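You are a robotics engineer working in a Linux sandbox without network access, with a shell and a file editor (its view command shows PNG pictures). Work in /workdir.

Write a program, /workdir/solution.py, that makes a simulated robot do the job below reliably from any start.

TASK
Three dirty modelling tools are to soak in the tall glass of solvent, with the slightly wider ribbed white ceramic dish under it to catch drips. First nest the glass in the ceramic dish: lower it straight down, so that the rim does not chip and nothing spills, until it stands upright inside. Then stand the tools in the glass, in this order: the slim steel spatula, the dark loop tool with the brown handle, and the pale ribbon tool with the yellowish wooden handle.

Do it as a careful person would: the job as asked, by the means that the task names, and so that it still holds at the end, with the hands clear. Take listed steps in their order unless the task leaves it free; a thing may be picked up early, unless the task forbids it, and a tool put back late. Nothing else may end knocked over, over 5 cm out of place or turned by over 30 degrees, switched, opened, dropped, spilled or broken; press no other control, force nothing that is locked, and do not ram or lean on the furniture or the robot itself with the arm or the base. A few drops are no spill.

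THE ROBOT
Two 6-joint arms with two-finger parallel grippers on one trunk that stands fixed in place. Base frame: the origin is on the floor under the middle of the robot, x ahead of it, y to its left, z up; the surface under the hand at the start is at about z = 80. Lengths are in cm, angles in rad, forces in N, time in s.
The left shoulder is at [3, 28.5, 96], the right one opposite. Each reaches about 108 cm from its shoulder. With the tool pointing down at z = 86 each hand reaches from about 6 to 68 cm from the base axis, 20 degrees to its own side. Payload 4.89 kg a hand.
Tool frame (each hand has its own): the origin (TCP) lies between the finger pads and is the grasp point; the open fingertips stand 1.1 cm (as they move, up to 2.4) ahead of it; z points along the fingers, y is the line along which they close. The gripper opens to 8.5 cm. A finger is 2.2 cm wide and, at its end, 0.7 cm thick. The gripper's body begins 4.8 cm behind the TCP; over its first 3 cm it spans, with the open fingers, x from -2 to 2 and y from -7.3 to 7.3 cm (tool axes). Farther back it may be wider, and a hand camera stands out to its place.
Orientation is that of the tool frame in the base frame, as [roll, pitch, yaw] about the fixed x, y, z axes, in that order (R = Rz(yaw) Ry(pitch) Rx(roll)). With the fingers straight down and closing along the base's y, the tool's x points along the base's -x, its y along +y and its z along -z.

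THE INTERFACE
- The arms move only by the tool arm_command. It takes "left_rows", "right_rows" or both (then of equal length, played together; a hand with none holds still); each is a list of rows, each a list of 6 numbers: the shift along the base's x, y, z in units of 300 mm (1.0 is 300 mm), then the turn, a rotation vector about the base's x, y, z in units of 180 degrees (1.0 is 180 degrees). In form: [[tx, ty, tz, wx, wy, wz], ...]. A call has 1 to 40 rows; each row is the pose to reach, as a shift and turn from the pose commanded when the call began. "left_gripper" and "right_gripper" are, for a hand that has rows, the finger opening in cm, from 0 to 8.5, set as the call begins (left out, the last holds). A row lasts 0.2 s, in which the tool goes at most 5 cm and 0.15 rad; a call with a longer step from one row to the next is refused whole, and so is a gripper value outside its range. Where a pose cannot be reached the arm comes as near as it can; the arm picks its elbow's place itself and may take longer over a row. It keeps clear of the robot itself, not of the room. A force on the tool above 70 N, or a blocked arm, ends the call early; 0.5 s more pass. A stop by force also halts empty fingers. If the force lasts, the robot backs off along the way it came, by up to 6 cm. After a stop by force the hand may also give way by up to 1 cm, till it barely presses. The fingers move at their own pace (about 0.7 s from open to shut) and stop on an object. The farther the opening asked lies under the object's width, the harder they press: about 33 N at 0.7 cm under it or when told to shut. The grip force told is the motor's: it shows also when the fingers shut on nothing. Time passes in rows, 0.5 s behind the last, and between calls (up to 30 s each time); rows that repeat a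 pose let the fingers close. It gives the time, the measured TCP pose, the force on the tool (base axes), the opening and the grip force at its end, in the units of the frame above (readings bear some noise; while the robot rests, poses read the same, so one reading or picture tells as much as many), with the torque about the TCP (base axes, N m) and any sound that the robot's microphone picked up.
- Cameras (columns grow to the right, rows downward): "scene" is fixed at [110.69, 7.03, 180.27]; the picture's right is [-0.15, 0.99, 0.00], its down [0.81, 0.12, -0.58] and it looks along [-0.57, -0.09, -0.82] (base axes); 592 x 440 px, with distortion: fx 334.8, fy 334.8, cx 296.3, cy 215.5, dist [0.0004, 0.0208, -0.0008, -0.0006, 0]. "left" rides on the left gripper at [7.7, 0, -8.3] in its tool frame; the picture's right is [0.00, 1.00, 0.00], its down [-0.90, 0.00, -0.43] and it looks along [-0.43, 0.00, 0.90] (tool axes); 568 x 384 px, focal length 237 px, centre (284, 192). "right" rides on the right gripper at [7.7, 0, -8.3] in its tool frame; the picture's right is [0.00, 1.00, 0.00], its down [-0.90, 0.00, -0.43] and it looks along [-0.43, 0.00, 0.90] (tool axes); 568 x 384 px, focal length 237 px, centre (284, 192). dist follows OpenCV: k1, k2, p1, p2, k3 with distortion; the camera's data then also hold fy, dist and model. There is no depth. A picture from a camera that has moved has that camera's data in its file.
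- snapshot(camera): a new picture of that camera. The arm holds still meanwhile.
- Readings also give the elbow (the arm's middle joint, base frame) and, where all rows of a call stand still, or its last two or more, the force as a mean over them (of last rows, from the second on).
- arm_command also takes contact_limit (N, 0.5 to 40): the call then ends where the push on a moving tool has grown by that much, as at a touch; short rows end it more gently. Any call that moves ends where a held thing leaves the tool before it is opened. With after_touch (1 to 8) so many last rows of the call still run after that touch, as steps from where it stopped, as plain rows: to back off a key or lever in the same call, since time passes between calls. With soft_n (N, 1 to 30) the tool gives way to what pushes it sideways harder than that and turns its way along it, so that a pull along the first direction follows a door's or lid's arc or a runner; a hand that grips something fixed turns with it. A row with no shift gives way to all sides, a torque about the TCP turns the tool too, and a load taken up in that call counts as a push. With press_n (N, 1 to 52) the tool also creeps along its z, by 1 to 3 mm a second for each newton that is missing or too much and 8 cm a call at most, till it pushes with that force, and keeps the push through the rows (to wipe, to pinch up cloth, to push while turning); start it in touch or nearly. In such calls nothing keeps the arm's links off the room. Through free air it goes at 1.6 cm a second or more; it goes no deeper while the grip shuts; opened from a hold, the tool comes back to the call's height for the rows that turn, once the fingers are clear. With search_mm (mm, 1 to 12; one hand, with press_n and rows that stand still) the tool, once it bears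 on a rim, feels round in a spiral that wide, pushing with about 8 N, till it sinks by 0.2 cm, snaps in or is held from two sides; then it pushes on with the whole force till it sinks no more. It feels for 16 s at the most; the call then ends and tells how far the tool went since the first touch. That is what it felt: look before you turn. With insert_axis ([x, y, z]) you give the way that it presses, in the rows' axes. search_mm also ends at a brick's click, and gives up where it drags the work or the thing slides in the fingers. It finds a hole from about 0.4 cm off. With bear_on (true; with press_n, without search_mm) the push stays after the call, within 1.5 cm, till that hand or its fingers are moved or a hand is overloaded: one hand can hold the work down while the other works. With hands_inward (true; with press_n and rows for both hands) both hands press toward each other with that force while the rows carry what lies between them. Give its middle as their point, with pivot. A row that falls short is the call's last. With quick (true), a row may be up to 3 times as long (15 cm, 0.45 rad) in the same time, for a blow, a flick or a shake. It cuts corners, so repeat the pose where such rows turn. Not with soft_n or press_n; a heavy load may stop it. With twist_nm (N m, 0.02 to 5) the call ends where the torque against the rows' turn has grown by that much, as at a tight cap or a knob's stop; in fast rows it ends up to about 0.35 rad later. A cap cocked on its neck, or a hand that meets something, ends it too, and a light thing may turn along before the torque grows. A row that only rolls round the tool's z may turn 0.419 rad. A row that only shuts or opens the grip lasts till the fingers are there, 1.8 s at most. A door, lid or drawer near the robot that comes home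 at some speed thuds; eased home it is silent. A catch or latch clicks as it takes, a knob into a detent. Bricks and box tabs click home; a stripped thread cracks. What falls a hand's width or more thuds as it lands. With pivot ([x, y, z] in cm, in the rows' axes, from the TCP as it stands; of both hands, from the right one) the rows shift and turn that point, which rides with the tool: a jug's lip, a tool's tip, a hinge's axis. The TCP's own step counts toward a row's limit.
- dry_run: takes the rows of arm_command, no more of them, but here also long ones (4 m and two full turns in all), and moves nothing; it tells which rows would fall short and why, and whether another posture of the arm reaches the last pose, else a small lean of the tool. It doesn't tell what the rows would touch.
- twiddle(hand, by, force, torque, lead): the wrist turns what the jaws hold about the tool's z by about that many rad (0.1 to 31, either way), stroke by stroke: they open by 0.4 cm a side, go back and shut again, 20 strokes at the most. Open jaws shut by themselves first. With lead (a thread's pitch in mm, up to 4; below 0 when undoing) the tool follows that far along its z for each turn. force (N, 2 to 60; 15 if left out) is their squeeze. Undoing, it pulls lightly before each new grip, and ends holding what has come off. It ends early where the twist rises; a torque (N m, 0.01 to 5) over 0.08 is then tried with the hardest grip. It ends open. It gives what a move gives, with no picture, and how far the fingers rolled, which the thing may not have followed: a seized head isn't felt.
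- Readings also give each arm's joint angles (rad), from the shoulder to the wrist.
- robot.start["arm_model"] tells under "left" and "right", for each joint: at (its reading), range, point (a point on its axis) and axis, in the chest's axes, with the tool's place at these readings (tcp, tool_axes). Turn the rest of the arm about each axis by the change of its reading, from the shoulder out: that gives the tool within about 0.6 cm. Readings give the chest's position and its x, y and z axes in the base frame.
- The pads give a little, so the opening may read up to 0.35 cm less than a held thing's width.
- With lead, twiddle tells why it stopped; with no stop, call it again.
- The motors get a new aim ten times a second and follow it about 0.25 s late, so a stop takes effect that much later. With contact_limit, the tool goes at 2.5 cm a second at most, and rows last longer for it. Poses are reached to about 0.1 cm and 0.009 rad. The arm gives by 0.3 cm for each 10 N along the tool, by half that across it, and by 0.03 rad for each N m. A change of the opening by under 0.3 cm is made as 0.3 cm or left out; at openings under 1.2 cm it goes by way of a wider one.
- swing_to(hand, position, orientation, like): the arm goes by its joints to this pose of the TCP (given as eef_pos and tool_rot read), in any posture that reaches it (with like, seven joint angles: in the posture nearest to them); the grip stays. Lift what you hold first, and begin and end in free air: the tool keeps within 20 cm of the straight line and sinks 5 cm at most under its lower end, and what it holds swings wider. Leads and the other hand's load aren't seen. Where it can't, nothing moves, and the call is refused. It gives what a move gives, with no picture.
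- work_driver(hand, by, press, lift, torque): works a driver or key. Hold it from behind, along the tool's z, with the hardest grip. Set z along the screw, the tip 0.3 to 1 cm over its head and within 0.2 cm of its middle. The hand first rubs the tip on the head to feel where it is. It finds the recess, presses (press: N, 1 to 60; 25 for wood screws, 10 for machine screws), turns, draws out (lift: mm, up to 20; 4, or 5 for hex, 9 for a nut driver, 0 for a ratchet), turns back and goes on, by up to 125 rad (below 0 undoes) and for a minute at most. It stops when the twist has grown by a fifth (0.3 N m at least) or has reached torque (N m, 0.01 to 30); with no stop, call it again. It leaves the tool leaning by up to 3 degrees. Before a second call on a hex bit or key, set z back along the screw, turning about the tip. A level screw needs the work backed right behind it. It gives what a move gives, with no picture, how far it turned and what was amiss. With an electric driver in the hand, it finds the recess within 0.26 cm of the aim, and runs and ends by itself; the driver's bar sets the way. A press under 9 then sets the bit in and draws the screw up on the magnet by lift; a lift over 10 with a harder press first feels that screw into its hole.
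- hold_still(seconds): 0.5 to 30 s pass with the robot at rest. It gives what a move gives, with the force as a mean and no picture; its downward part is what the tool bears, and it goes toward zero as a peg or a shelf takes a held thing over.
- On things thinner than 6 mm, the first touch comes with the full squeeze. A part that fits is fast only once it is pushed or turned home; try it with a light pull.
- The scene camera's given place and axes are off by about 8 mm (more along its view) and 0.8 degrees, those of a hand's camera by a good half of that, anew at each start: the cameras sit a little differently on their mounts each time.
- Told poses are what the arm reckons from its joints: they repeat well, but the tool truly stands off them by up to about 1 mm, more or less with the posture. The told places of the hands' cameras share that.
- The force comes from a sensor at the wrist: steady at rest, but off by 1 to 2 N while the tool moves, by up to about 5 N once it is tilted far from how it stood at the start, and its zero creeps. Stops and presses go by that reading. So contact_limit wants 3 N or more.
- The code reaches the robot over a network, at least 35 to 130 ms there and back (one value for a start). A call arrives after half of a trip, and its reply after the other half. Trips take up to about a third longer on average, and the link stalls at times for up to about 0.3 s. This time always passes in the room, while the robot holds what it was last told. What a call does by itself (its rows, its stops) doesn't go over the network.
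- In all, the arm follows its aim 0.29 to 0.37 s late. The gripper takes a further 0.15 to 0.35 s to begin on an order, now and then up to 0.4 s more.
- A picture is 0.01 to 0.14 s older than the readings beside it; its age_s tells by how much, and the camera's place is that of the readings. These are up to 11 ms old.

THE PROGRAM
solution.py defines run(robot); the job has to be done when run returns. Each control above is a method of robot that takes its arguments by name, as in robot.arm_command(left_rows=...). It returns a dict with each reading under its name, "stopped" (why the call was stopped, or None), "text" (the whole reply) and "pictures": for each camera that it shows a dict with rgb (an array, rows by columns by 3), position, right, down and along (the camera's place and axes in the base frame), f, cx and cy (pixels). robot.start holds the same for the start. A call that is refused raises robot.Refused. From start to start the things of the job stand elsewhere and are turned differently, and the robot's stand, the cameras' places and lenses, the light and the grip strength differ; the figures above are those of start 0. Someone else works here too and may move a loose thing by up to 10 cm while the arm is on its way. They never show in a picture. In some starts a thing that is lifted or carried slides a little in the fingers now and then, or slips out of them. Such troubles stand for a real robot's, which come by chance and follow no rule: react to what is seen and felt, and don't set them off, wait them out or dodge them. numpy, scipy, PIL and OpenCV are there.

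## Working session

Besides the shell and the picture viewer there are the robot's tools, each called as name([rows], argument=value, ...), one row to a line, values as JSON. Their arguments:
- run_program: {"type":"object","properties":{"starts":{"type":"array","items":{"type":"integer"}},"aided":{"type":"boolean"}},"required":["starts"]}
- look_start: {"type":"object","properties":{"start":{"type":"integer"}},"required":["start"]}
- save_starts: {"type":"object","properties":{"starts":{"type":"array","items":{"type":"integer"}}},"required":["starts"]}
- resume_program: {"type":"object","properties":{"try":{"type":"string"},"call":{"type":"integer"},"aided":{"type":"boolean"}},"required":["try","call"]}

Start 0 reads:
t: 0.0
left_eef_pos: [53.23, 17.71, 119.03]
left_tool_rot: [-3.141, 0.0, -3.141]
left_ft_force: [0.0, 0.0, 0.0]
left_torque: [0.0, 0.0, 0.0]
left_grip_width: 8.53
left_grip_force: 0.0
left_joint angles: [0.22, 0.058, 0.0, 1.389, 1.449, 1.571, 0.22]
left_elbow: [8.2, 40.8, 138.39]
right_eef_pos: [51.45, -22.42, 121.38]
right_tool_rot: [-3.141, 0.002, 3.141]
right_ft_force: [0.0, 0.0, 0.0]
right_torque: [0.0, 0.0, 0.0]
right_grip_width: 8.53
right_grip_force: 0.1
right_joint angles: [0.134, -0.023, 0.0, 1.41, 1.391, 1.573, 0.133]
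right_elbow: [4.99, -41.4, 138.51]
chest position: [-0.01, -0.01, 95.99]
chest axes: [[1.0, -0.0002, 0.0], [0.0002, 1.0, 0.0], [0.0, 0.0, 1.0]]
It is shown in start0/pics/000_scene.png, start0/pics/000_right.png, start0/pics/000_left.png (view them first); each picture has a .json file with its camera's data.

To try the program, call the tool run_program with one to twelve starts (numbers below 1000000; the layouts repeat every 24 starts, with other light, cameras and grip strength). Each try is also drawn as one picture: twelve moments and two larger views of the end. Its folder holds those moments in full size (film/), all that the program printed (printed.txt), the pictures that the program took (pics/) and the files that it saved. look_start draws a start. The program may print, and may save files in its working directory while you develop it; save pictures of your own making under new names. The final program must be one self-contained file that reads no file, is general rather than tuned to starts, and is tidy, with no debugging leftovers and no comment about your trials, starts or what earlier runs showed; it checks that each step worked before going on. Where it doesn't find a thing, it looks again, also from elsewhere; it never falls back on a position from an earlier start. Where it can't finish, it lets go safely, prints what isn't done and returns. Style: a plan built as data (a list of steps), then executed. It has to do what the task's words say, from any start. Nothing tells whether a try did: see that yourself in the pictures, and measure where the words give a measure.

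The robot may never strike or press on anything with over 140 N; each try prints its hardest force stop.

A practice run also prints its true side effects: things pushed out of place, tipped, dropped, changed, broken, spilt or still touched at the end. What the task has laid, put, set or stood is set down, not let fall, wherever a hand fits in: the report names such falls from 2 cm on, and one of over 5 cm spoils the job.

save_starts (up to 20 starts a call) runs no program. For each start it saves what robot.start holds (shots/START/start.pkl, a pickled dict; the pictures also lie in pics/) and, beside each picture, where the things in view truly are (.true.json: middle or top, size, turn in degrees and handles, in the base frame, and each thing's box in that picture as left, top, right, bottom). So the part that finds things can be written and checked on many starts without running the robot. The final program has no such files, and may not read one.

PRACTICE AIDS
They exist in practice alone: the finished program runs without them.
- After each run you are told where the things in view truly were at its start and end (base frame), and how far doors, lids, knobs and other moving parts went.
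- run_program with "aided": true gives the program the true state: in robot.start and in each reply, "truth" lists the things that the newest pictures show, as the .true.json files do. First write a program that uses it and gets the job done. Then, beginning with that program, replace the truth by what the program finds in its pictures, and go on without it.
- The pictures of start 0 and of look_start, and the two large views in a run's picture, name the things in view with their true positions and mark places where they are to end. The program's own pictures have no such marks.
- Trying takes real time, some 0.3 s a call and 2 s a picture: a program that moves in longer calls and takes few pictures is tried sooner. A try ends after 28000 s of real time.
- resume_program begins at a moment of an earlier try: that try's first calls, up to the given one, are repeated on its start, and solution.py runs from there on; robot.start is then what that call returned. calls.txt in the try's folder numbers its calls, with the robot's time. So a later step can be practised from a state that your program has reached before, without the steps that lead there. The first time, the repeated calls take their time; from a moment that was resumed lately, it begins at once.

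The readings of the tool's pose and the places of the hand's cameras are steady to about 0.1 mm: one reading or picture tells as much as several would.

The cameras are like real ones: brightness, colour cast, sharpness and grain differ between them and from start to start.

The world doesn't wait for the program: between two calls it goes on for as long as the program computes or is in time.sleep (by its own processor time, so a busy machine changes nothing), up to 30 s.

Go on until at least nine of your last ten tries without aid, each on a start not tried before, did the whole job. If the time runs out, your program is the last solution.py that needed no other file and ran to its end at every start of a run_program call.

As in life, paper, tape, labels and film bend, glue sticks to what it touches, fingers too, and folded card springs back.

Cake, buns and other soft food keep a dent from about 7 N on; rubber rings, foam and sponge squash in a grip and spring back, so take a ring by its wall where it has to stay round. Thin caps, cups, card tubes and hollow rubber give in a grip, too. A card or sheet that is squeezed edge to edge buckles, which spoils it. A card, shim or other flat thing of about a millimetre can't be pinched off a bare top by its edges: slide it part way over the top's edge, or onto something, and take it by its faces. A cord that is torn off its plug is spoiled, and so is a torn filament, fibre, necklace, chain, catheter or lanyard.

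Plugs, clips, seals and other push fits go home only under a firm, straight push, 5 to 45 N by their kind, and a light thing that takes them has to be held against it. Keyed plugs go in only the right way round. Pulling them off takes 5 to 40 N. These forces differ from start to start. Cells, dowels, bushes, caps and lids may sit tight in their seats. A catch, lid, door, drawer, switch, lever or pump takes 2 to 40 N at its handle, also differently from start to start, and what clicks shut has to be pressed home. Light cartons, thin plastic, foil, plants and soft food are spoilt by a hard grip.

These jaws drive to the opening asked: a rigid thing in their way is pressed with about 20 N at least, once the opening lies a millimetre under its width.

```bash
cd /workdir; ls -laR . | head -50; cat start0/pics/*.json; nproc; python3 -c "import cv2, scipy, numpy; print(cv2.__version__, scipy.__version__, numpy.__version__)"
```

```text
.:
total 16
drwxr-xr-x  4 agent agent 4096 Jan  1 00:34 .
drwxr-xr-x 22 root  root  4096 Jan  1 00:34 ..
drwxr-xr-x  2 agent agent 4096 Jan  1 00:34 pics
drwxr-xr-x  3 agent agent 4096 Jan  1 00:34 start0

./pics:
total 8
drwxr-xr-x 2 agent agent 4096 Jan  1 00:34 .
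drwxr-xr-x 4 agent agent 4096 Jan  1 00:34 ..

./start0:
total 12
drwxr-xr-x 3 agent agent 4096 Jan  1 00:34 .
drwxr-xr-x 4 agent agent 4096 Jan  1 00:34 ..
drwxr-xr-x 2 agent agent 4096 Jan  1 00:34 pics

./start0/pics:
total 1040
drwxr-xr-x 2 agent agent   4096 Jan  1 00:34 .
drwxr-xr-x 3 agent agent   4096 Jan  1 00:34 ..
-rw-r--r-- 1 agent agent    192 Jan  1  1970 000_left.json
-rw-r--r-- 1 agent agent 307213 Jan  1  1970 000_left.png
-rw-r--r-- 1 agent agent    194 Jan  1  1970 000_right.json
-rw-r--r-- 1 agent agent 354502 Jan  1  1970 000_right.png
-rw-r--r-- 1 agent agent    272 Jan  1  1970 000_scene.json
-rw-r--r-- 1 agent agent 376383 Jan  1  1970 000_scene.png
{"position": [45.45, 17.72, 127.49], "right": [-0.002, 1.0, 0.0009], "down": [0.9027, 0.0015, 0.4302], "along": [0.4302, 0.0018, -0.9027], "f": 237.3, "cx": 284.0, "cy": 192.0, "age_s": 0.041}{"position": [43.81, -22.33, 129.66], "right": [-0.0017, 1.0, 0.0007], "down": [0.9025, 0.0012, 0.4308], "along": [0.4308, 0.0014, -0.9025], "f": 237.3, "cx": 284.0, "cy": 192.0, "age_s": 0.043}{"position": [110.69, 7.03, 180.27], "right": [-0.1529, 0.9882, 0.0], "down": [0.808, 0.125, -0.5757], "along": [-0.5689, -0.088, -0.8177], "f": 334.8, "cx": 296.3, "cy": 215.5, "fy": 334.8, "dist": [0.0004, 0.0208, -0.0008, -0.0006, 0], "model": "radial", "age_s": 0.042}2
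4.12.0 1.16.1 2.3.5
```

View /workdir/start0/pics/000_scene.png

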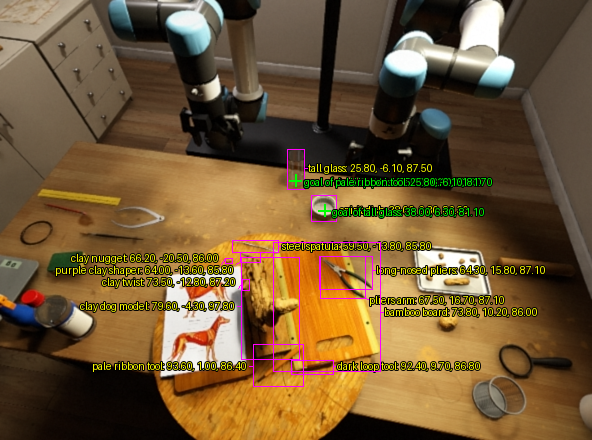

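View /workdir/start0/pics/000_left.png

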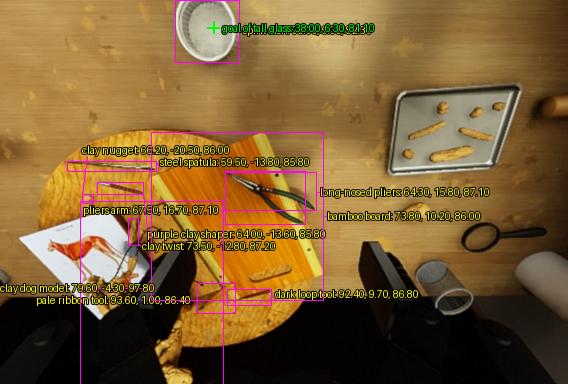

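View /workdir/start0/pics/000_right.png

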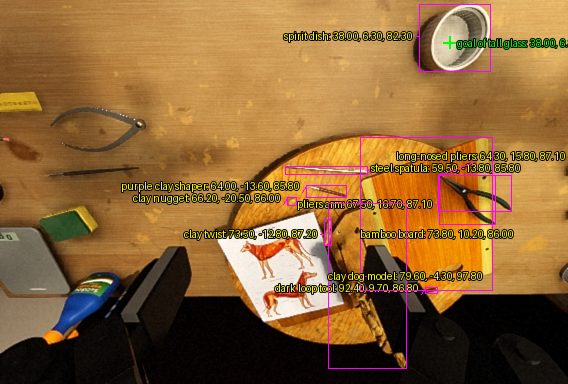

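save_starts(starts=[0,1,2,3,4,5,6,7,8,9,10,11,12,13,14,15,16,17,18,19])

```text
shots/0: start.pkl, pics/000_scene.true.json, pics/000_right.true.json, pics/000_left.true.json
shots/1: start.pkl, pics/000_scene.true.json, pics/000_right.true.json, pics/000_left.true.json
shots/2: start.pkl, pics/000_scene.true.json, pics/000_right.true.json, pics/000_left.true.json
shots/3: start.pkl, pics/000_scene.true.json, pics/000_right.true.json, pics/000_left.true.json
shots/4: start.pkl, pics/000_scene.true.json, pics/000_right.true.json, pics/000_left.true.json
shots/5: start.pkl, pics/000_scene.true.json, pics/000_right.true.json, pics/000_left.true.json
shots/6: start.pkl, pics/000_scene.true.json, pics/000_right.true.json, pics/000_left.true.json
shots/7: start.pkl, pics/000_scene.true.json, pics/000_right.true.json, pics/000_left.true.json
shots/8: start.pkl, pics/000_scene.true.json, pics/000_right.true.json, pics/000_left.true.json
shots/9: start.pkl, pics/000_scene.true.json, pics/000_right.true.json, pics/000_left.true.json
shots/10: start.pkl, pics/000_scene.true.json, pics/000_right.true.json, pics/000_left.true.json
shots/11: start.pkl, pics/000_scene.true.json, pics/000_right.true.json, pics/000_left.true.json
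shots/12: start.pkl, pics/000_scene.true.json, pics/000_right.true.json, pics/000_left.true.json
shots/13: start.pkl, pics/000_scene.true.json, pics/000_right.true.json, pics/000_left.true.json
shots/14: start.pkl, pics/000_scene.true.json, pics/000_right.true.json, pics/000_left.true.json
shots/15: start.pkl, pics/000_scene.true.json, pics/000_right.true.json, pics/000_left.true.json
shots/16: start.pkl, pics/000_scene.true.json, pics/000_right.true.json, pics/000_left.true.json
shots/17: start.pkl, pics/000_scene.true.json, pics/000_right.true.json, pics/000_left.true.json
shots/18: start.pkl, pics/000_scene.true.json, pics/000_right.true.json, pics/000_left.true.json
shots/19: start.pkl, pics/000_scene.true.json, pics/000_right.true.json, pics/000_left.true.json
```

save_starts(starts=[20,21,22,23,24,25,26,27,28,29,30,31,32,33,34,35,36,37,38,39])

```text
shots/20: start.pkl, pics/000_scene.true.json, pics/000_right.true.json, pics/000_left.true.json
shots/21: start.pkl, pics/000_scene.true.json, pics/000_right.true.json, pics/000_left.true.json
shots/22: start.pkl, pics/000_scene.true.json, pics/000_right.true.json, pics/000_left.true.json
shots/23: start.pkl, pics/000_scene.true.json, pics/000_right.true.json, pics/000_left.true.json
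shots/24: start.pkl, pics/000_scene.true.json, pics/000_right.true.json, pics/000_left.true.json
shots/25: start.pkl, pics/000_scene.true.json, pics/000_right.true.json, pics/000_left.true.json
shots/26: start.pkl, pics/000_scene.true.json, pics/000_right.true.json, pics/000_left.true.json
shots/27: start.pkl, pics/000_scene.true.json, pics/000_right.true.json, pics/000_left.true.json
shots/28: start.pkl, pics/000_scene.true.json, pics/000_right.true.json, pics/000_left.true.json
shots/29: start.pkl, pics/000_scene.true.json, pics/000_right.true.json, pics/000_left.true.json
shots/30: start.pkl, pics/000_scene.true.json, pics/000_right.true.json, pics/000_left.true.json
shots/31: start.pkl, pics/000_scene.true.json, pics/000_right.true.json, pics/000_left.true.json
shots/32: start.pkl, pics/000_scene.true.json, pics/000_right.true.json, pics/000_left.true.json
shots/33: start.pkl, pics/000_scene.true.json, pics/000_right.true.json, pics/000_left.true.json
shots/34: start.pkl, pics/000_scene.true.json, pics/000_right.true.json, pics/000_left.true.json
shots/35: start.pkl, pics/000_scene.true.json, pics/000_right.true.json, pics/000_left.true.json
shots/36: start.pkl, pics/000_scene.true.json, pics/000_right.true.json, pics/000_left.true.json
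shots/37: start.pkl, pics/000_scene.true.json, pics/000_right.true.json, pics/000_left.true.json
shots/38: start.pkl, pics/000_scene.true.json, pics/000_right.true.json, pics/000_left.true.json
shots/39: start.pkl, pics/000_scene.true.json, pics/000_right.true.json, pics/000_left.true.json
```

```bash
cd /workdir; ls shots | head -50; ls -R shots/0; cat shots/0/pics/*scene*.true.json
```

```text
0
1
10
11
12
13
14
15
16
17
18
19
2
20
21
22
23
24
25
26
27
28
29
3
30
31
32
33
34
35
36
37
38
39
4
5
6
7
8
9
shots/0:
pics
start.pkl

shots/0/pics:
000_left.json
000_left.png
000_left.true.json
000_right.json
000_right.png
000_right.true.json
000_scene.json
000_scene.png
000_scene.true.json
{"time_s": 0.0, "things": [{"name": "tall glass", "centre": [25.8, -6.1, 87.5], "size": [6.4, 6.2, 15.0], "yaw": 126.0, "tilt": 0, "foot_top_z": [80.0, 95.0], "box": [287, 149, 304, 189]}, {"name": "spirit dish", "centre": [38.0, 6.3, 82.3], "size": [9.0, 8.8, 4.6], "yaw": -149.0, "tilt": 0, "foot_top_z": [80.0, 84.6], "box": [311, 195, 336, 221]}, {"name": "steel spatula", "centre": [59.5, -13.8, 85.8], "size": [16.0, 0.8, 0.6], "yaw": -95.0, "tilt": 0, "foot_top_z": [85.5, 86.1], "box": [232, 240, 278, 252]}, {"name": "dark loop tool", "centre": [92.4, 9.7, 86.8], "size": [11.2, 1.7, 0.8], "yaw": -69.0, "tilt": 5, "foot_top_z": [86.3, 87.4], "box": [291, 360, 333, 374]}, {"name": "pale ribbon tool", "centre": [93.6, 1.0, 86.4], "size": [16.0, 1.5, 0.8], "yaw": -43.0, "tilt": 15, "foot_top_z": [85.0, 87.8], "box": [253, 344, 303, 386]}, {"name": "long-nosed pliers", "centre": [64.3, 15.8, 87.1], "size": [18.6, 3.8, 1.1], "yaw": -121.0, "tilt": 0, "foot_top_z": [86.5, 87.6], "box": [319, 256, 372, 289]}, {"name": "pliers arm", "centre": [67.5, 16.7, 87.1], "moves": "turns", "axis": [0.0, 0.0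, -1.0], "pivot": [63.8, 13.2, 86.5], "now": 0.0, "shut_open": [0.0, 32.0], "box": [320, 256, 365, 298]}, {"name": "clay nugget", "centre": [66.2, -20.5, 86.0], "corners": [[67.0, -20.9, 85.8], [66.3, -19.7, 85.8], [65.4, -20.4, 86.1], [66.3, -21.3, 86.1]], "top_z": 86.6, "box": [225, 258, 232, 263]}, {"name": "purple clay shaper", "centre": [64.0, -13.6, 85.8], "size": [8.5, 0.7, 0.7], "yaw": -107.0, "tilt": 1, "foot_top_z": [85.4, 86.2], "box": [240, 252, 260, 262]}, {"name": "bamboo board", "centre": [73.8, 10.2, 86.0], "size": [23.5, 35.0, 1.1], "yaw": -69.0, "tilt": 0, "foot_top_z": [85.5, 86.6], "box": [273, 242, 380, 371]}, {"name": "clay twist", "centre": [73.5, -12.8, 87.2], "corners": [[75.4, -12.9, 88.1], [71.0, -12.1, 85.8], [70.9, -12.7, 86.2], [75.2, -13.6, 88.4]], "top_z": 88.5, "box": [242, 279, 249, 290]}, {"name": "clay dog model", "centre": [79.6, -4.3, 97.8], "size": [12.7, 24.1, 24.6], "yaw": -67.0, "tilt": 0, "foot_top_z": [85.5, 110.1], "box": [241, 257, 299, 359]}]}
```

```bash
cd /workdir; cat > tab.py <<'E'
import json,glob,pickle
for name in ["tall glass","spirit dish","steel spatula","dark loop tool","pale ribbon tool","clay dog model","bamboo board","purple clay shaper","long-nosed pliers"]:
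    print(name)
    for s in range(40):
        d={}
        for c in ['left','right','scene']:
            for t in json.load(open(f'shots/{s}/pics/000_{c}.true.json'))['things']: d[t['name']]=t
        t=d.get(name)
        if s<26: print('  ',s,t and [t.get(k) for k in ['centre','size','yaw','tilt','foot_top_z']])
names=set()
for f in glob.glob('shots/*/pics/*.true.json'):
    for t in json.load(open(f))['things']: names.add(t['name'])
print(names)
E
python3 tab.py; python3 -c "
import pickle
d=pickle.load(open('shots/0/start.pkl','rb'))
for k,v in d.items():
    if k!='pictures': print(k,v)
print({k:(v if k!='rgb' else v.shape) for k,v in d['pictures']['scene'].items()})
"
```

```text
tall glass
   0 [[25.8, -6.1, 87.5], [6.4, 6.2, 15.0], 126.0, 0, [80.0, 95.0]]
   1 [[29.1, -20.2, 87.5], [6.4, 6.2, 15.0], -176.0, 0, [80.0, 95.0]]
   2 [[40.9, -9.6, 87.5], [6.4, 6.2, 15.0], -31.0, 0, [80.0, 95.0]]
   3 [[27.4, -32.5, 87.5], [6.4, 6.2, 15.0], -98.0, 0, [80.0, 95.0]]
   4 [[24.8, -22.3, 87.5], [6.4, 6.2, 15.0], -38.0, 0, [80.0, 95.0]]
   5 [[30.9, -30.6, 87.5], [6.4, 6.2, 15.0], 162.0, 0, [80.0, 95.0]]
   6 [[26.5, -5.3, 87.5], [6.4, 6.2, 15.0], -58.0, 0, [80.0, 95.0]]
   7 [[31.1, -26.0, 87.5], [6.4, 6.2, 15.0], 30.0, 0, [80.0, 95.0]]
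   8 [[25.5, -37.0, 87.5], [6.4, 6.2, 15.0], 107.0, 0, [80.0, 95.0]]
   9 [[40.1, -35.8, 87.5], [6.4, 6.2, 15.0], -55.0, 0, [80.0, 95.0]]
   10 [[41.8, -26.1, 87.5], [6.4, 6.2, 15.0], 20.0, 0, [80.0, 95.0]]
   11 [[26.8, -8.7, 87.5], [6.4, 6.2, 15.0], 108.0, 0, [80.0, 95.0]]
   12 [[44.9, -7.5, 87.5], [6.4, 6.2, 15.0], -141.0, 0, [80.0, 95.0]]
   13 [[36.3, -14.3, 87.5], [6.4, 6.2, 15.0], -126.0, 0, [80.0, 95.0]]
   14 [[31.7, -3.1, 87.5], [6.4, 6.2, 15.0], 8.0, 0, [80.0, 95.0]]
   15 [[39.0, -7.9, 87.5], [6.4, 6.2, 15.0], -92.0, 0, [80.0, 95.0]]
   16 [[40.4, -26.5, 87.5], [6.4, 6.2, 15.0], -152.0, 0, [80.0, 95.0]]
   17 [[43.1, -18.3, 87.5], [6.4, 6.2, 15.0], 65.0, 0, [80.0, 95.0]]
   18 [[33.8, -11.7, 87.5], [6.4, 6.2, 15.0], -104.0, 0, [80.0, 95.0]]
   19 [[40.2, -33.3, 87.5], [6.4, 6.2, 15.0], -167.0, 0, [80.0, 95.0]]
   20 [[38.6, -15.2, 87.5], [6.4, 6.2, 15.0], 128.0, 0, [80.0, 95.0]]
   21 [[41.1, -32.9, 87.5], [6.4, 6.2, 15.0], 66.0, 0, [80.0, 95.0]]
   22 [[36.8, -40.1, 87.5], [6.4, 6.2, 15.0], 42.0, 0, [80.0, 95.0]]
   23 [[28.5, -0.3, 87.5], [6.4, 6.2, 15.0], 162.0, 0, [80.0, 95.0]]
   24 [[25.8, -6.1, 87.5], [6.4, 6.2, 15.0], 126.0, 0, [80.0, 95.0]]
   25 [[29.1, -20.2, 87.5], [6.4, 6.2, 15.0], -176.0, 0, [80.0, 95.0]]
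spirit dish
   0 [[38.0, 6.3, 82.3], [9.0, 8.8, 4.6], -149.0, 0, [80.0, 84.6]]
   1 [[27.1, 18.5, 82.3], [9.0, 8.8, 4.6], 143.0, 0, [80.0, 84.6]]
   2 [[28.2, -19.2, 82.3], [9.0, 8.8, 4.6], 87.0, 0, [80.0, 84.6]]
   3 [[26.4, 11.7, 82.3], [9.0, 8.8, 4.6], 59.0, 0, [80.0, 84.6]]
   4 [[23.2, 5.1, 82.3], [9.0, 8.8, 4.6], -6.0, 0, [80.0, 84.6]]
   5 [[31.8, 2.5, 82.3], [9.0, 8.8, 4.6], -4.0, 0, [80.0, 84.6]]
   6 [[26.6, 7.0, 82.3], [9.0, 8.8, 4.6], 78.0, 0, [80.0, 84.6]]
   7 [[33.5, -3.6, 82.3], [9.0, 8.8, 4.6], 117.0, 0, [80.0, 84.6]]
   8 [[26.0, 5.2, 82.3], [9.0, 8.8, 4.6], 73.0, 0, [80.0, 84.6]]
   9 [[34.6, -1.8, 82.3], [9.0, 8.8, 4.6], 138.0, 0, [80.0, 84.6]]
   10 [[28.7, 16.6, 82.3], [9.0, 8.8, 4.6], 51.0, 0, [80.0, 84.6]]
   11 [[44.3, -10.1, 82.3], [9.0, 8.8, 4.6], -74.0, 0, [80.0, 84.6]]
   12 [[30.5, 24.2, 82.3], [9.0, 8.8, 4.6], 71.0, 0, [80.0, 84.6]]
   13 [[35.4, 10.3, 82.3], [9.0, 8.8, 4.6], 150.0, 0, [80.0, 84.6]]
   14 [[27.2, 22.7, 82.3], [9.0, 8.8, 4.6], -173.0, 0, [80.0, 84.6]]
   15 [[39.7, 19.6, 82.3], [9.0, 8.8, 4.6], 177.0, 0, [80.0, 84.6]]
   16 [[35.4, 3.2, 82.3], [9.0, 8.8, 4.6], -39.0, 0, [80.0, 84.6]]
   17 [[24.0, 24.8, 82.3], [9.0, 8.8, 4.6], -113.0, 0, [80.0, 84.6]]
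   18 [[44.6, 0.1, 82.3], [9.0, 8.8, 4.6], -47.0, 0, [80.0, 84.6]]
   19 [[22.9, -17.1, 82.3], [9.0, 8.8, 4.6], -84.0, 0, [80.0, 84.6]]
   20 [[39.5, 10.4, 82.3], [9.0, 8.8, 4.6], -109.0, 0, [80.0, 84.6]]
   21 [[30.2, 3.1, 82.3], [9.0, 8.8, 4.6], -49.0, 0, [80.0, 84.6]]
   22 [[26.8, 0.1, 82.3], [9.0, 8.8, 4.6], -3.0, 0, [80.0, 84.6]]
   23 [[30.5, 29.6, 82.3], [9.0, 8.8, 4.6], 91.0, 0, [80.0, 84.6]]
   24 [[38.0, 6.3, 82.3], [9.0, 8.8, 4.6], -149.0, 0, [80.0, 84.6]]
   25 [[27.1, 18.5, 82.3], [9.0, 8.8, 4.6], 143.0, 0, [80.0, 84.6]]
steel spatula
   0 [[59.5, -13.8, 85.8], [16.0, 0.8, 0.6], -95.0, 0, [85.5, 86.1]]
   1 [[59.5, -8.8, 85.8], [16.0, 0.8, 0.6], -95.0, 0, [85.5, 86.1]]
   2 [[59.5, -13.8, 85.8], [16.0, 0.8, 0.6], -95.0, 0, [85.5, 86.1]]
   3 [[59.5, -8.8, 85.8], [16.0, 0.8, 0.6], -95.0, 0, [85.5, 86.1]]
   4 [[59.5, 1.2, 85.8], [16.0, 0.8, 0.6], -95.0, 0, [85.5, 86.1]]
   5 [[59.5, -8.8, 85.8], [16.0, 0.8, 0.6], -95.0, 0, [85.5, 86.1]]
   6 [[59.5, -8.8, 85.8], [16.0, 0.8, 0.6], -95.0, 0, [85.5, 86.1]]
   7 [[59.5, -8.8, 85.8], [16.0, 0.8, 0.6], -95.0, 0, [85.5, 86.1]]
   8 [[59.5, -8.8, 85.8], [16.0, 0.8, 0.6], -95.0, 0, [85.5, 86.1]]
   9 [[59.5, -13.8, 85.8], [16.0, 0.8, 0.6], -95.0, 0, [85.5, 86.1]]
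   10 [[59.5, -8.8, 85.8], [16.0, 0.8, 0.6], -95.0, 0, [85.5, 86.1]]
   11 [[59.5, -3.8, 85.8], [16.0, 0.8, 0.6], -95.0, 0, [85.5, 86.1]]
   12 [[59.5, -13.8, 85.8], [16.0, 0.8, 0.6], -95.0, 0, [85.5, 86.1]]
   13 [[59.5, -3.8, 85.8], [16.0, 0.8, 0.6], -95.0, 0, [85.5, 86.1]]
   14 [[59.5, -8.8, 85.8], [16.0, 0.8, 0.6], -95.0, 0, [85.5, 86.1]]
   15 [[59.5, -3.8, 85.8], [16.0, 0.8, 0.6], -95.0, 0, [85.5, 86.1]]
   16 [[59.5, -8.8, 85.8], [16.0, 0.8, 0.6], -95.0, 0, [85.5, 86.1]]
   17 [[59.5, -13.8, 85.8], [16.0, 0.8, 0.6], -95.0, 0, [85.5, 86.1]]
   18 [[59.5, -13.8, 85.8], [16.0, 0.8, 0.6], -95.0, 0, [85.5, 86.1]]
   19 [[59.5, -13.8, 85.8], [16.0, 0.8, 0.6], -95.0, 0, [85.5, 86.1]]
   20 [[59.5, -8.8, 85.8], [16.0, 0.8, 0.6], -95.0, 0, [85.5, 86.1]]
   21 [[59.5, -8.8, 85.8], [16.0, 0.8, 0.6], -95.0, 0, [85.5, 86.1]]
   22 [[59.5, -13.8, 85.8], [16.0, 0.8, 0.6], -95.0, 0, [85.5, 86.1]]
   23 [[59.5, -3.8, 85.8], [16.0, 0.8, 0.6], -95.0, 0, [85.5, 86.1]]
   24 [[59.5, -13.8, 85.8], [16.0, 0.8, 0.6], -95.0, 0, [85.5, 86.1]]
   25 [[59.5, -8.8, 85.8], [16.0, 0.8, 0.6], -95.0, 0, [85.5, 86.1]]
dark loop tool
   0 [[92.4, 9.7, 86.8], [11.2, 1.7, 0.8], -69.0, 5, [86.3, 87.4]]
   1 [[92.4, 14.7, 86.8], [11.2, 1.7, 0.8], -69.0, 5, [86.3, 87.4]]
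   2 [[92.4, 9.7, 86.8], [11.2, 1.7, 0.8], -69.0, 5, [86.3, 87.4]]
   3 [[92.4, 14.7, 86.8], [11.2, 1.7, 0.8], -69.0, 5, [86.3, 87.4]]
   4 [[92.4, 24.7, 86.8], [11.2, 1.7, 0.8], -69.0, 5, [86.3, 87.4]]
   5 [[92.4, 14.7, 86.8], [11.2, 1.7, 0.8], -69.0, 5, [86.3, 87.4]]
   6 [[92.4, 14.7, 86.8], [11.2, 1.7, 0.8], -69.0, 5, [86.3, 87.4]]
   7 [[92.4, 14.8, 86.8], [11.2, 1.7, 0.8], -69.0, 5, [86.3, 87.4]]
   8 [[92.4, 14.7, 86.8], [11.2, 1.7, 0.8], -69.0, 5, [86.3, 87.4]]
   9 [[92.4, 9.8, 86.8], [11.2, 1.7, 0.8], -69.0, 5, [86.3, 87.4]]
   10 [[92.4, 14.7, 86.8], [11.2, 1.7, 0.8], -69.0, 5, [86.3, 87.4]]
   11 [[92.4, 19.7, 86.8], [11.2, 1.7, 0.8], -69.0, 5, [86.3, 87.4]]
   12 [[92.4, 9.7, 86.8], [11.2, 1.7, 0.8], -69.0, 5, [86.3, 87.4]]
   13 [[92.4, 19.8, 86.8], [11.2, 1.7, 0.8], -69.0, 5, [86.3, 87.4]]
   14 [[92.4, 14.7, 86.8], [11.2, 1.7, 0.8], -69.0, 5, [86.3, 87.4]]
   15 [[92.4, 19.8, 86.8], [11.2, 1.7, 0.8], -69.0, 5, [86.3, 87.4]]
   16 [[92.4, 14.7, 86.8], [11.2, 1.7, 0.8], -69.0, 5, [86.3, 87.4]]
   17 [[92.4, 9.7, 86.8], [11.2, 1.7, 0.8], -69.0, 5, [86.3, 87.4]]
   18 [[92.4, 9.8, 86.8], [11.2, 1.7, 0.8], -69.0, 5, [86.3, 87.4]]
   19 [[92.4, 9.8, 86.8], [11.2, 1.7, 0.8], -69.0, 5, [86.3, 87.4]]
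   20 [[92.4, 14.7, 86.8], [11.2, 1.7, 0.8], -69.0, 5, [86.3, 87.4]]
   21 [[92.4, 14.8, 86.8], [11.2, 1.7, 0.8], -69.0, 5, [86.3, 87.4]]
   22 [[92.4, 9.7, 86.8], [11.2, 1.7, 0.8], -69.0, 5, [86.3, 87.4]]
   23 [[92.4, 19.8, 86.8], [11.2, 1.7, 0.8], -69.0, 5, [86.3, 87.4]]
   24 [[92.4, 9.7, 86.8], [11.2, 1.7, 0.8], -69.0, 5, [86.3, 87.4]]
   25 [[92.4, 14.7, 86.8], [11.2, 1.7, 0.8], -69.0, 5, [86.3, 87.4]]
pale ribbon tool
   0 [[93.6, 1.0, 86.4], [16.0, 1.5, 0.8], -43.0, 15, [85.0, 87.8]]
   1 [[93.6, 6.0, 86.4], [16.0, 1.5, 0.8], -43.0, 15, [85.0, 87.8]]
   2 [[93.6, 1.0, 86.4], [16.0, 1.5, 0.8], -43.0, 15, [85.0, 87.8]]
   3 [[93.6, 6.0, 86.4], [16.0, 1.5, 0.8], -43.0, 15, [85.0, 87.8]]
   4 [[93.6, 16.0, 86.4], [16.0, 1.5, 0.8], -43.0, 15, [85.0, 87.8]]
   5 [[93.6, 6.0, 86.4], [16.0, 1.5, 0.8], -43.0, 15, [85.0, 87.8]]
   6 [[93.6, 6.0, 86.4], [16.0, 1.5, 0.8], -43.0, 15, [85.0, 87.8]]
   7 [[93.6, 6.0, 86.4], [16.0, 1.5, 0.8], -43.0, 15, [85.0, 87.8]]
   8 [[93.6, 6.0, 86.4], [16.0, 1.5, 0.8], -43.0, 15, [85.0, 87.8]]
   9 [[93.6, 1.0, 86.4], [16.0, 1.5, 0.8], -43.0, 15, [85.0, 87.8]]
   10 [[93.6, 6.0, 86.4], [16.0, 1.5, 0.8], -43.0, 15, [85.0, 87.8]]
   11 [[93.6, 11.0, 86.4], [16.0, 1.5, 0.8], -43.0, 15, [85.0, 87.8]]
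   12 [[93.6, 1.0, 86.4], [16.0, 1.5, 0.8], -43.0, 15, [85.0, 87.8]]
   13 [[93.6, 11.0, 86.4], [16.0, 1.5, 0.8], -43.0, 15, [85.0, 87.8]]
   14 [[93.6, 6.0, 86.4], [16.0, 1.5, 0.8], -43.0, 15, [85.0, 87.8]]
   15 [[93.6, 11.0, 86.4], [16.0, 1.5, 0.8], -43.0, 15, [85.0, 87.8]]
   16 [[93.6, 6.0, 86.4], [16.0, 1.5, 0.8], -43.0, 15, [85.0, 87.8]]
   17 [[93.6, 1.0, 86.4], [16.0, 1.5, 0.8], -43.0, 15, [85.0, 87.8]]
   18 [[93.6, 1.0, 86.4], [16.0, 1.5, 0.8], -43.0, 15, [85.0, 87.8]]
   19 [[93.6, 1.0, 86.4], [16.0, 1.5, 0.8], -43.0, 15, [85.0, 87.8]]
   20 [[93.6, 6.0, 86.4], [16.0, 1.5, 0.8], -43.0, 15, [85.0, 87.8]]
   21 [[93.6, 6.0, 86.4], [16.0, 1.5, 0.8], -43.0, 15, [85.0, 87.8]]
   22 [[93.6, 1.0, 86.4], [16.0, 1.5, 0.8], -43.0, 15, [85.0, 87.8]]
   23 [[93.6, 11.0, 86.4], [16.0, 1.5, 0.8], -43.0, 15, [85.0, 87.8]]
   24 [[93.6, 1.0, 86.4], [16.0, 1.5, 0.8], -43.0, 15, [85.0, 87.8]]
   25 [[93.6, 6.0, 86.4], [16.0, 1.5, 0.8], -43.0, 15, [85.0, 87.8]]
clay dog model
   0 [[79.6, -4.3, 97.8], [12.7, 24.1, 24.6], -67.0, 0, [85.5, 110.1]]
   1 None
   2 None
   3 None
   4 [[79.6, 10.7, 97.8], [12.7, 24.1, 24.6], -67.0, 0, [85.5, 110.1]]
   5 None
   6 None
   7 None
   8 [[79.6, 0.7, 97.8], [12.7, 24.1, 24.6], -67.0, 0, [85.5, 110.1]]
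   9 [[79.6, -4.3, 97.8], [12.7, 24.1, 24.6], -67.0, 0, [85.5, 110.1]]
   10 [[79.6, 0.7, 97.8], [12.7, 24.1, 24.6], -67.0, 0, [85.5, 110.1]]
   11 [[79.6, 5.7, 97.8], [12.7, 24.1, 24.6], -67.0, 0, [85.5, 110.1]]
   12 [[79.6, -4.3, 97.8], [12.7, 24.1, 24.6], -67.0, 0, [85.5, 110.1]]
   13 None
   14 [[79.6, 0.7, 97.8], [12.7, 24.1, 24.6], -67.0, 0, [85.5, 110.1]]
   15 None
   16 None
   17 [[79.6, -4.3, 97.8], [12.7, 24.1, 24.6], -67.0, 0, [85.5, 110.1]]
   18 [[79.6, -4.3, 97.8], [12.7, 24.1, 24.6], -67.0, 0, [85.5, 110.1]]
   19 None
   20 None
   21 [[79.6, 0.7, 97.8], [12.7, 24.1, 24.6], -67.0, 0, [85.5, 110.1]]
   22 None
   23 [[79.6, 5.7, 97.8], [12.7, 24.1, 24.6], -67.0, 0, [85.5, 110.1]]
   24 [[79.6, -4.3, 97.8], [12.7, 24.1, 24.6], -67.0, 0, [85.5, 110.1]]
   25 None
bamboo board
   0 [[73.8, 10.2, 86.0], [23.5, 35.0, 1.1], -69.0, 0, [85.5, 86.6]]
   1 [[73.8, 15.2, 86.0], [23.5, 35.0, 1.1], -69.0, 0, [85.5, 86.6]]
   2 None
   3 None
   4 [[73.8, 25.2, 86.0], [23.5, 35.0, 1.1], -69.0, 0, [85.5, 86.6]]
   5 None
   6 None
   7 None
   8 [[73.8, 15.2, 86.0], [23.5, 35.0, 1.1], -69.0, 0, [85.5, 86.6]]
   9 [[73.8, 10.2, 86.0], [23.5, 35.0, 1.1], -69.0, 0, [85.5, 86.6]]
   10 [[73.8, 15.2, 86.0], [23.5, 35.0, 1.1], -69.0, 0, [85.5, 86.6]]
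   11 [[73.8, 20.2, 86.0], [23.5, 35.0, 1.1], -69.0, 0, [85.5, 86.6]]
   12 [[73.8, 10.2, 86.0], [23.5, 35.0, 1.1], -69.0, 0, [85.5, 86.6]]
   13 [[73.8, 20.2, 86.0], [23.5, 35.0, 1.1], -69.0, 0, [85.5, 86.6]]
   14 [[73.8, 15.2, 86.0], [23.5, 35.0, 1.1], -69.0, 0, [85.5, 86.6]]
   15 None
   16 None
   17 None
   18 [[73.8, 10.2, 86.0], [23.5, 35.0, 1.1], -69.0, 0, [85.5, 86.6]]
   19 None
   20 None
   21 [[73.8, 15.2, 86.0], [23.5, 35.0, 1.1], -69.0, 0, [85.5, 86.6]]
   22 None
   23 None
   24 None
   25 None
purple clay shaper
   0 [[64.0, -13.6, 85.8], [8.5, 0.7, 0.7], -107.0, 1, [85.4, 86.2]]
   1 None
   2 [[64.0, -13.6, 85.8], [8.5, 0.7, 0.7], -107.0, 1, [85.4, 86.2]]
   3 [[64.0, -8.6, 85.8], [8.5, 0.7, 0.7], -107.0, 1, [85.4, 86.2]]
   4 [[64.0, 1.4, 85.8], [8.5, 0.7, 0.7], -107.0, 1, [85.4, 86.2]]
   5 None
   6 None
   7 None
   8 [[64.0, -8.6, 85.8], [8.5, 0.7, 0.7], -107.0, 1, [85.4, 86.2]]
   9 [[64.0, -13.6, 85.8], [8.5, 0.7, 0.7], -107.0, 1, [85.4, 86.2]]
   10 None
   11 [[64.0, -3.6, 85.8], [8.5, 0.7, 0.7], -107.0, 1, [85.4, 86.2]]
   12 [[64.0, -13.6, 85.8], [8.5, 0.7, 0.7], -107.0, 1, [85.4, 86.2]]
   13 None
   14 None
   15 [[64.0, -3.6, 85.8], [8.5, 0.7, 0.7], -107.0, 1, [85.4, 86.2]]
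   16 [[64.0, -8.6, 85.8], [8.5, 0.7, 0.7], -107.0, 1, [85.4, 86.2]]
   17 [[64.0, -13.6, 85.8], [8.5, 0.7, 0.7], -107.0, 1, [85.4, 86.2]]
   18 [[64.0, -13.6, 85.8], [8.5, 0.7, 0.7], -107.0, 1, [85.4, 86.2]]
   19 None
   20 None
   21 [[64.0, -8.6, 85.8], [8.5, 0.7, 0.7], -107.0, 1, [85.4, 86.2]]
   22 None
   23 [[64.0, -3.6, 85.8], [8.5, 0.7, 0.7], -107.0, 1, [85.4, 86.2]]
   24 [[64.0, -13.6, 85.8], [8.5, 0.7, 0.7], -107.0, 1, [85.4, 86.2]]
   25 [[64.0, -8.6, 85.8], [8.5, 0.7, 0.7], -107.0, 1, [85.4, 86.2]]
long-nosed pliers
   0 [[64.3, 15.8, 87.1], [18.6, 3.8, 1.1], -121.0, 0, [86.5, 87.6]]
   1 [[64.3, 20.8, 87.1], [18.6, 3.8, 1.1], -121.0, 0, [86.5, 87.6]]
   2 None
   3 None
   4 [[64.3, 30.8, 87.1], [18.6, 3.8, 1.1], -121.0, 0, [86.5, 87.6]]
   5 None
   6 [[64.3, 20.8, 87.1], [18.6, 3.8, 1.1], -121.0, 0, [86.5, 87.6]]
   7 None
   8 [[64.3, 20.8, 87.1], [18.6, 3.8, 1.1], -121.0, 0, [86.5, 87.6]]
   9 [[64.3, 15.8, 87.1], [18.6, 3.8, 1.1], -121.0, 0, [86.5, 87.6]]
   10 [[64.3, 20.8, 87.1], [18.6, 3.8, 1.1], -121.0, 0, [86.5, 87.6]]
   11 [[64.3, 25.8, 87.1], [18.6, 3.8, 1.1], -121.0, 0, [86.5, 87.6]]
   12 [[64.3, 15.8, 87.1], [18.6, 3.8, 1.1], -121.0, 0, [86.5, 87.6]]
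   13 [[64.3, 25.8, 87.1], [18.6, 3.8, 1.1], -121.0, 0, [86.5, 87.6]]
   14 [[64.3, 20.8, 87.1], [18.6, 3.8, 1.1], -121.0, 0, [86.5, 87.6]]
   15 [[64.3, 25.8, 87.1], [18.6, 3.8, 1.1], -121.0, 0, [86.5, 87.6]]
   16 [[64.3, 20.8, 87.1], [18.6, 3.8, 1.1], -121.0, 0, [86.5, 87.6]]
   17 None
   18 [[64.3, 15.8, 87.1], [18.6, 3.8, 1.1], -121.0, 0, [86.5, 87.6]]
   19 None
   20 [[64.3, 20.8, 87.1], [18.6, 3.8, 1.1], -121.0, 0, [86.5, 87.6]]
   21 [[64.3, 20.8, 87.1], [18.6, 3.8, 1.1], -121.0, 0, [86.5, 87.6]]
   22 None
   23 [[64.3, 25.8, 87.1], [18.6, 3.8, 1.1], -121.0, 0, [86.5, 87.6]]
   24 [[64.3, 15.8, 87.1], [18.6, 3.8, 1.1], -121.0, 0, [86.5, 87.6]]
   25 [[64.3, 20.8, 87.1], [18.6, 3.8, 1.1], -121.0, 0, [86.5, 87.6]]
{'white spirit bottle', 'tall glass', 'long-nosed pliers', 'clay nugget', 'purple clay shaper', 'clay pellet', 'muscle chart', 'spirit dish', 'size list', 'lid', 'clay coil', 'steel spatula', 'brown wooden board', 'calipers leg', 'clay twist', 'clay dog model', 'pliers arm', 'dark loop tool', 'art brush', 'pale ribbon tool', 'calipers', 'bamboo board'}
stopped None
text t: 0.0
left_eef_pos: [53.23, 17.71, 119.03]
left_tool_rot: [-3.141, 0.0, -3.141]
left_ft_force: [0.0, 0.0, 0.0]
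left_torque: [0.0, 0.0, 0.0]
left_grip_width: 8.53
left_grip_force: 0.0
left_joint angles: [0.22, 0.058, 0.0, 1.389, 1.449, 1.571, 0.22]
left_elbow: [8.2, 40.8, 138.39]
right_eef_pos: [51.45, -22.42, 121.38]
right_tool_rot: [-3.141, 0.002, 3.141]
right_ft_force: [0.0, 0.0, 0.0]
right_torque: [0.0, 0.0, 0.0]
right_grip_width: 8.53
right_grip_force: 0.1
right_joint angles: [0.134, -0.023, 0.0, 1.41, 1.391, 1.573, 0.133]
right_elbow: [4.99, -41.4, 138.51]
chest position: [-0.01, -0.01, 95.99]
chest axes: [[1.0, -0.0002, 0.0], [0.0002, 1.0, 0.0], [0.0, 0.0, 1.0]]
t 0.0
left_eef_pos [53.23, 17.71, 119.03]
left_tool_rot [-3.141, 0.0, -3.141]
left_ft_force [0.0, 0.0, 0.0]
left_torque [0.0, 0.0, 0.0]
left_grip_width 8.53
left_grip_force 0.0
left_joint angles [0.22, 0.058, 0.0, 1.389, 1.449, 1.571, 0.22]
left_elbow [8.2, 40.8, 138.39]
right_eef_pos [51.45, -22.42, 121.38]
right_tool_rot [-3.141, 0.002, 3.141]
right_ft_force [0.0, 0.0, 0.0]
right_torque [0.0, 0.0, 0.0]
right_grip_width 8.53
right_grip_force 0.1
right_joint angles [0.134, -0.023, 0.0, 1.41, 1.391, 1.573, 0.133]
right_elbow [4.99, -41.4, 138.51]
chest position [-0.01, -0.01, 95.99]
chest axes [[1.0, -0.0002, 0.0], [0.0002, 1.0, 0.0], [0.0, 0.0, 1.0]]
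arm_model {'left': {'at': [0.22009, 0.0576, 0.0, 1.39015, 1.44827, 1.57097, 0.22061], 'range': [[-2.96706, 2.96706], [-1.65806, 1.95477], [0.0, 0.0], [0.03491, 2.86234], [-1.15192, 4.76475], [-2.96706, 2.96706], [-3.05433, 3.05433]], 'point': [[6.0, 42.0, 0.0], [2.99, 28.53, 0.0], [2.99, 28.53, 0.0], [8.24, 40.78, 42.43], [46.2, 32.29, 47.24], [43.43, 19.9, 47.24], [53.2, 17.71, 37.24]], 'axis': [[0.0, 0.0, -1.0], [0.2183, 0.9759, 0.0], [0.0, 0.0, 0.0], [0.2183, 0.9759, 0.0], [-0.2183, -0.9759, 0.0], [0.9759, -0.2183, 0.0005], [-0.0005, 0.0, 1.0]], 'slides': [False, False, False, False, False, False, False], 'tcp': [53.2, 17.72, 23.04], 'tool_axes': [[-1.0, -0.0005, -0.0005], [-0.0005, 1.0, 0.0], [0.0005, 0.0, -1.0]]}, 'right': {'at': [0.13352, -0.02199, 0.0, 1.41092, 1.39033, 1.57184, 0.13282], 'range': [[-2.96706, 2.96706], [-1.65806, 1.95477], [0.0, 0.0], [0.03491, 2.86234], [-1.15192, 4.76475], [-2.96706, 2.96706], [-3.05433, 3.05433]], 'point': [[6.0, -42.0, 0.0], [4.16, -28.32, 0.0], [4.16, -28.32, 0.0], [4.98, -41.43, 42.49], [43.19, -36.3, 49.58], [41.5, -23.71, 49.58], [51.43, -22.39, 39.59]], 'axis': [[0.0, 0.0, 1.0], [-0.1332, 0.9911, 0.0], [0.0, 0.0, 0.0], [-0.1332, 0.9911, 0.0], [0.1332, -0.9911, 0.0], [-0.9911, -0.1332, -0.0013], [0.0014, -0.0008, -1.0]], 'slides': [False, False, False, False, False, False, False], 'tcp': [51.45, -22.4, 25.39], 'tool_axes': [[-1.0, -0.0007, -0.0014], [-0.0007, 1.0, -0.0008], [0.0014, -0.0008, -1.0]]}}
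{'position': array([110.69,   7.03, 180.27]), 'right': array([-0.1529,  0.9882,  0.    ]), 'down': array([ 0.808 ,  0.125 , -0.5757]), 'along': array([-0.5689, -0.088 , -0.8177]), 'f': 334.8, 'cx': 296.3, 'cy': 215.5, 'fy': 334.8, 'dist': array([ 0.0004,  0.0208, -0.0008, -0.0006,  0.    ]), 'model': 'radial', 'age_s': 0.042, 'rgb': (440, 592, 3)}
```

```bash
cd /workdir; mkdir -p v; python3 -c "
import cv2,numpy as np
for g in range(4):
    ims=[cv2.imread(f'shots/{s}/pics/000_scene.png') for s in range(g*6,g*6+6)]
    for i,im in enumerate(ims): cv2.putText(im,str(g*6+i),(10,30),0,1,(0,255,0),2)
    cv2.imwrite(f'v/sc{g}.png',np.vstack([np.hstack(ims[:3]),np.hstack(ims[3:])]))
"
```

```text
(no output)
```

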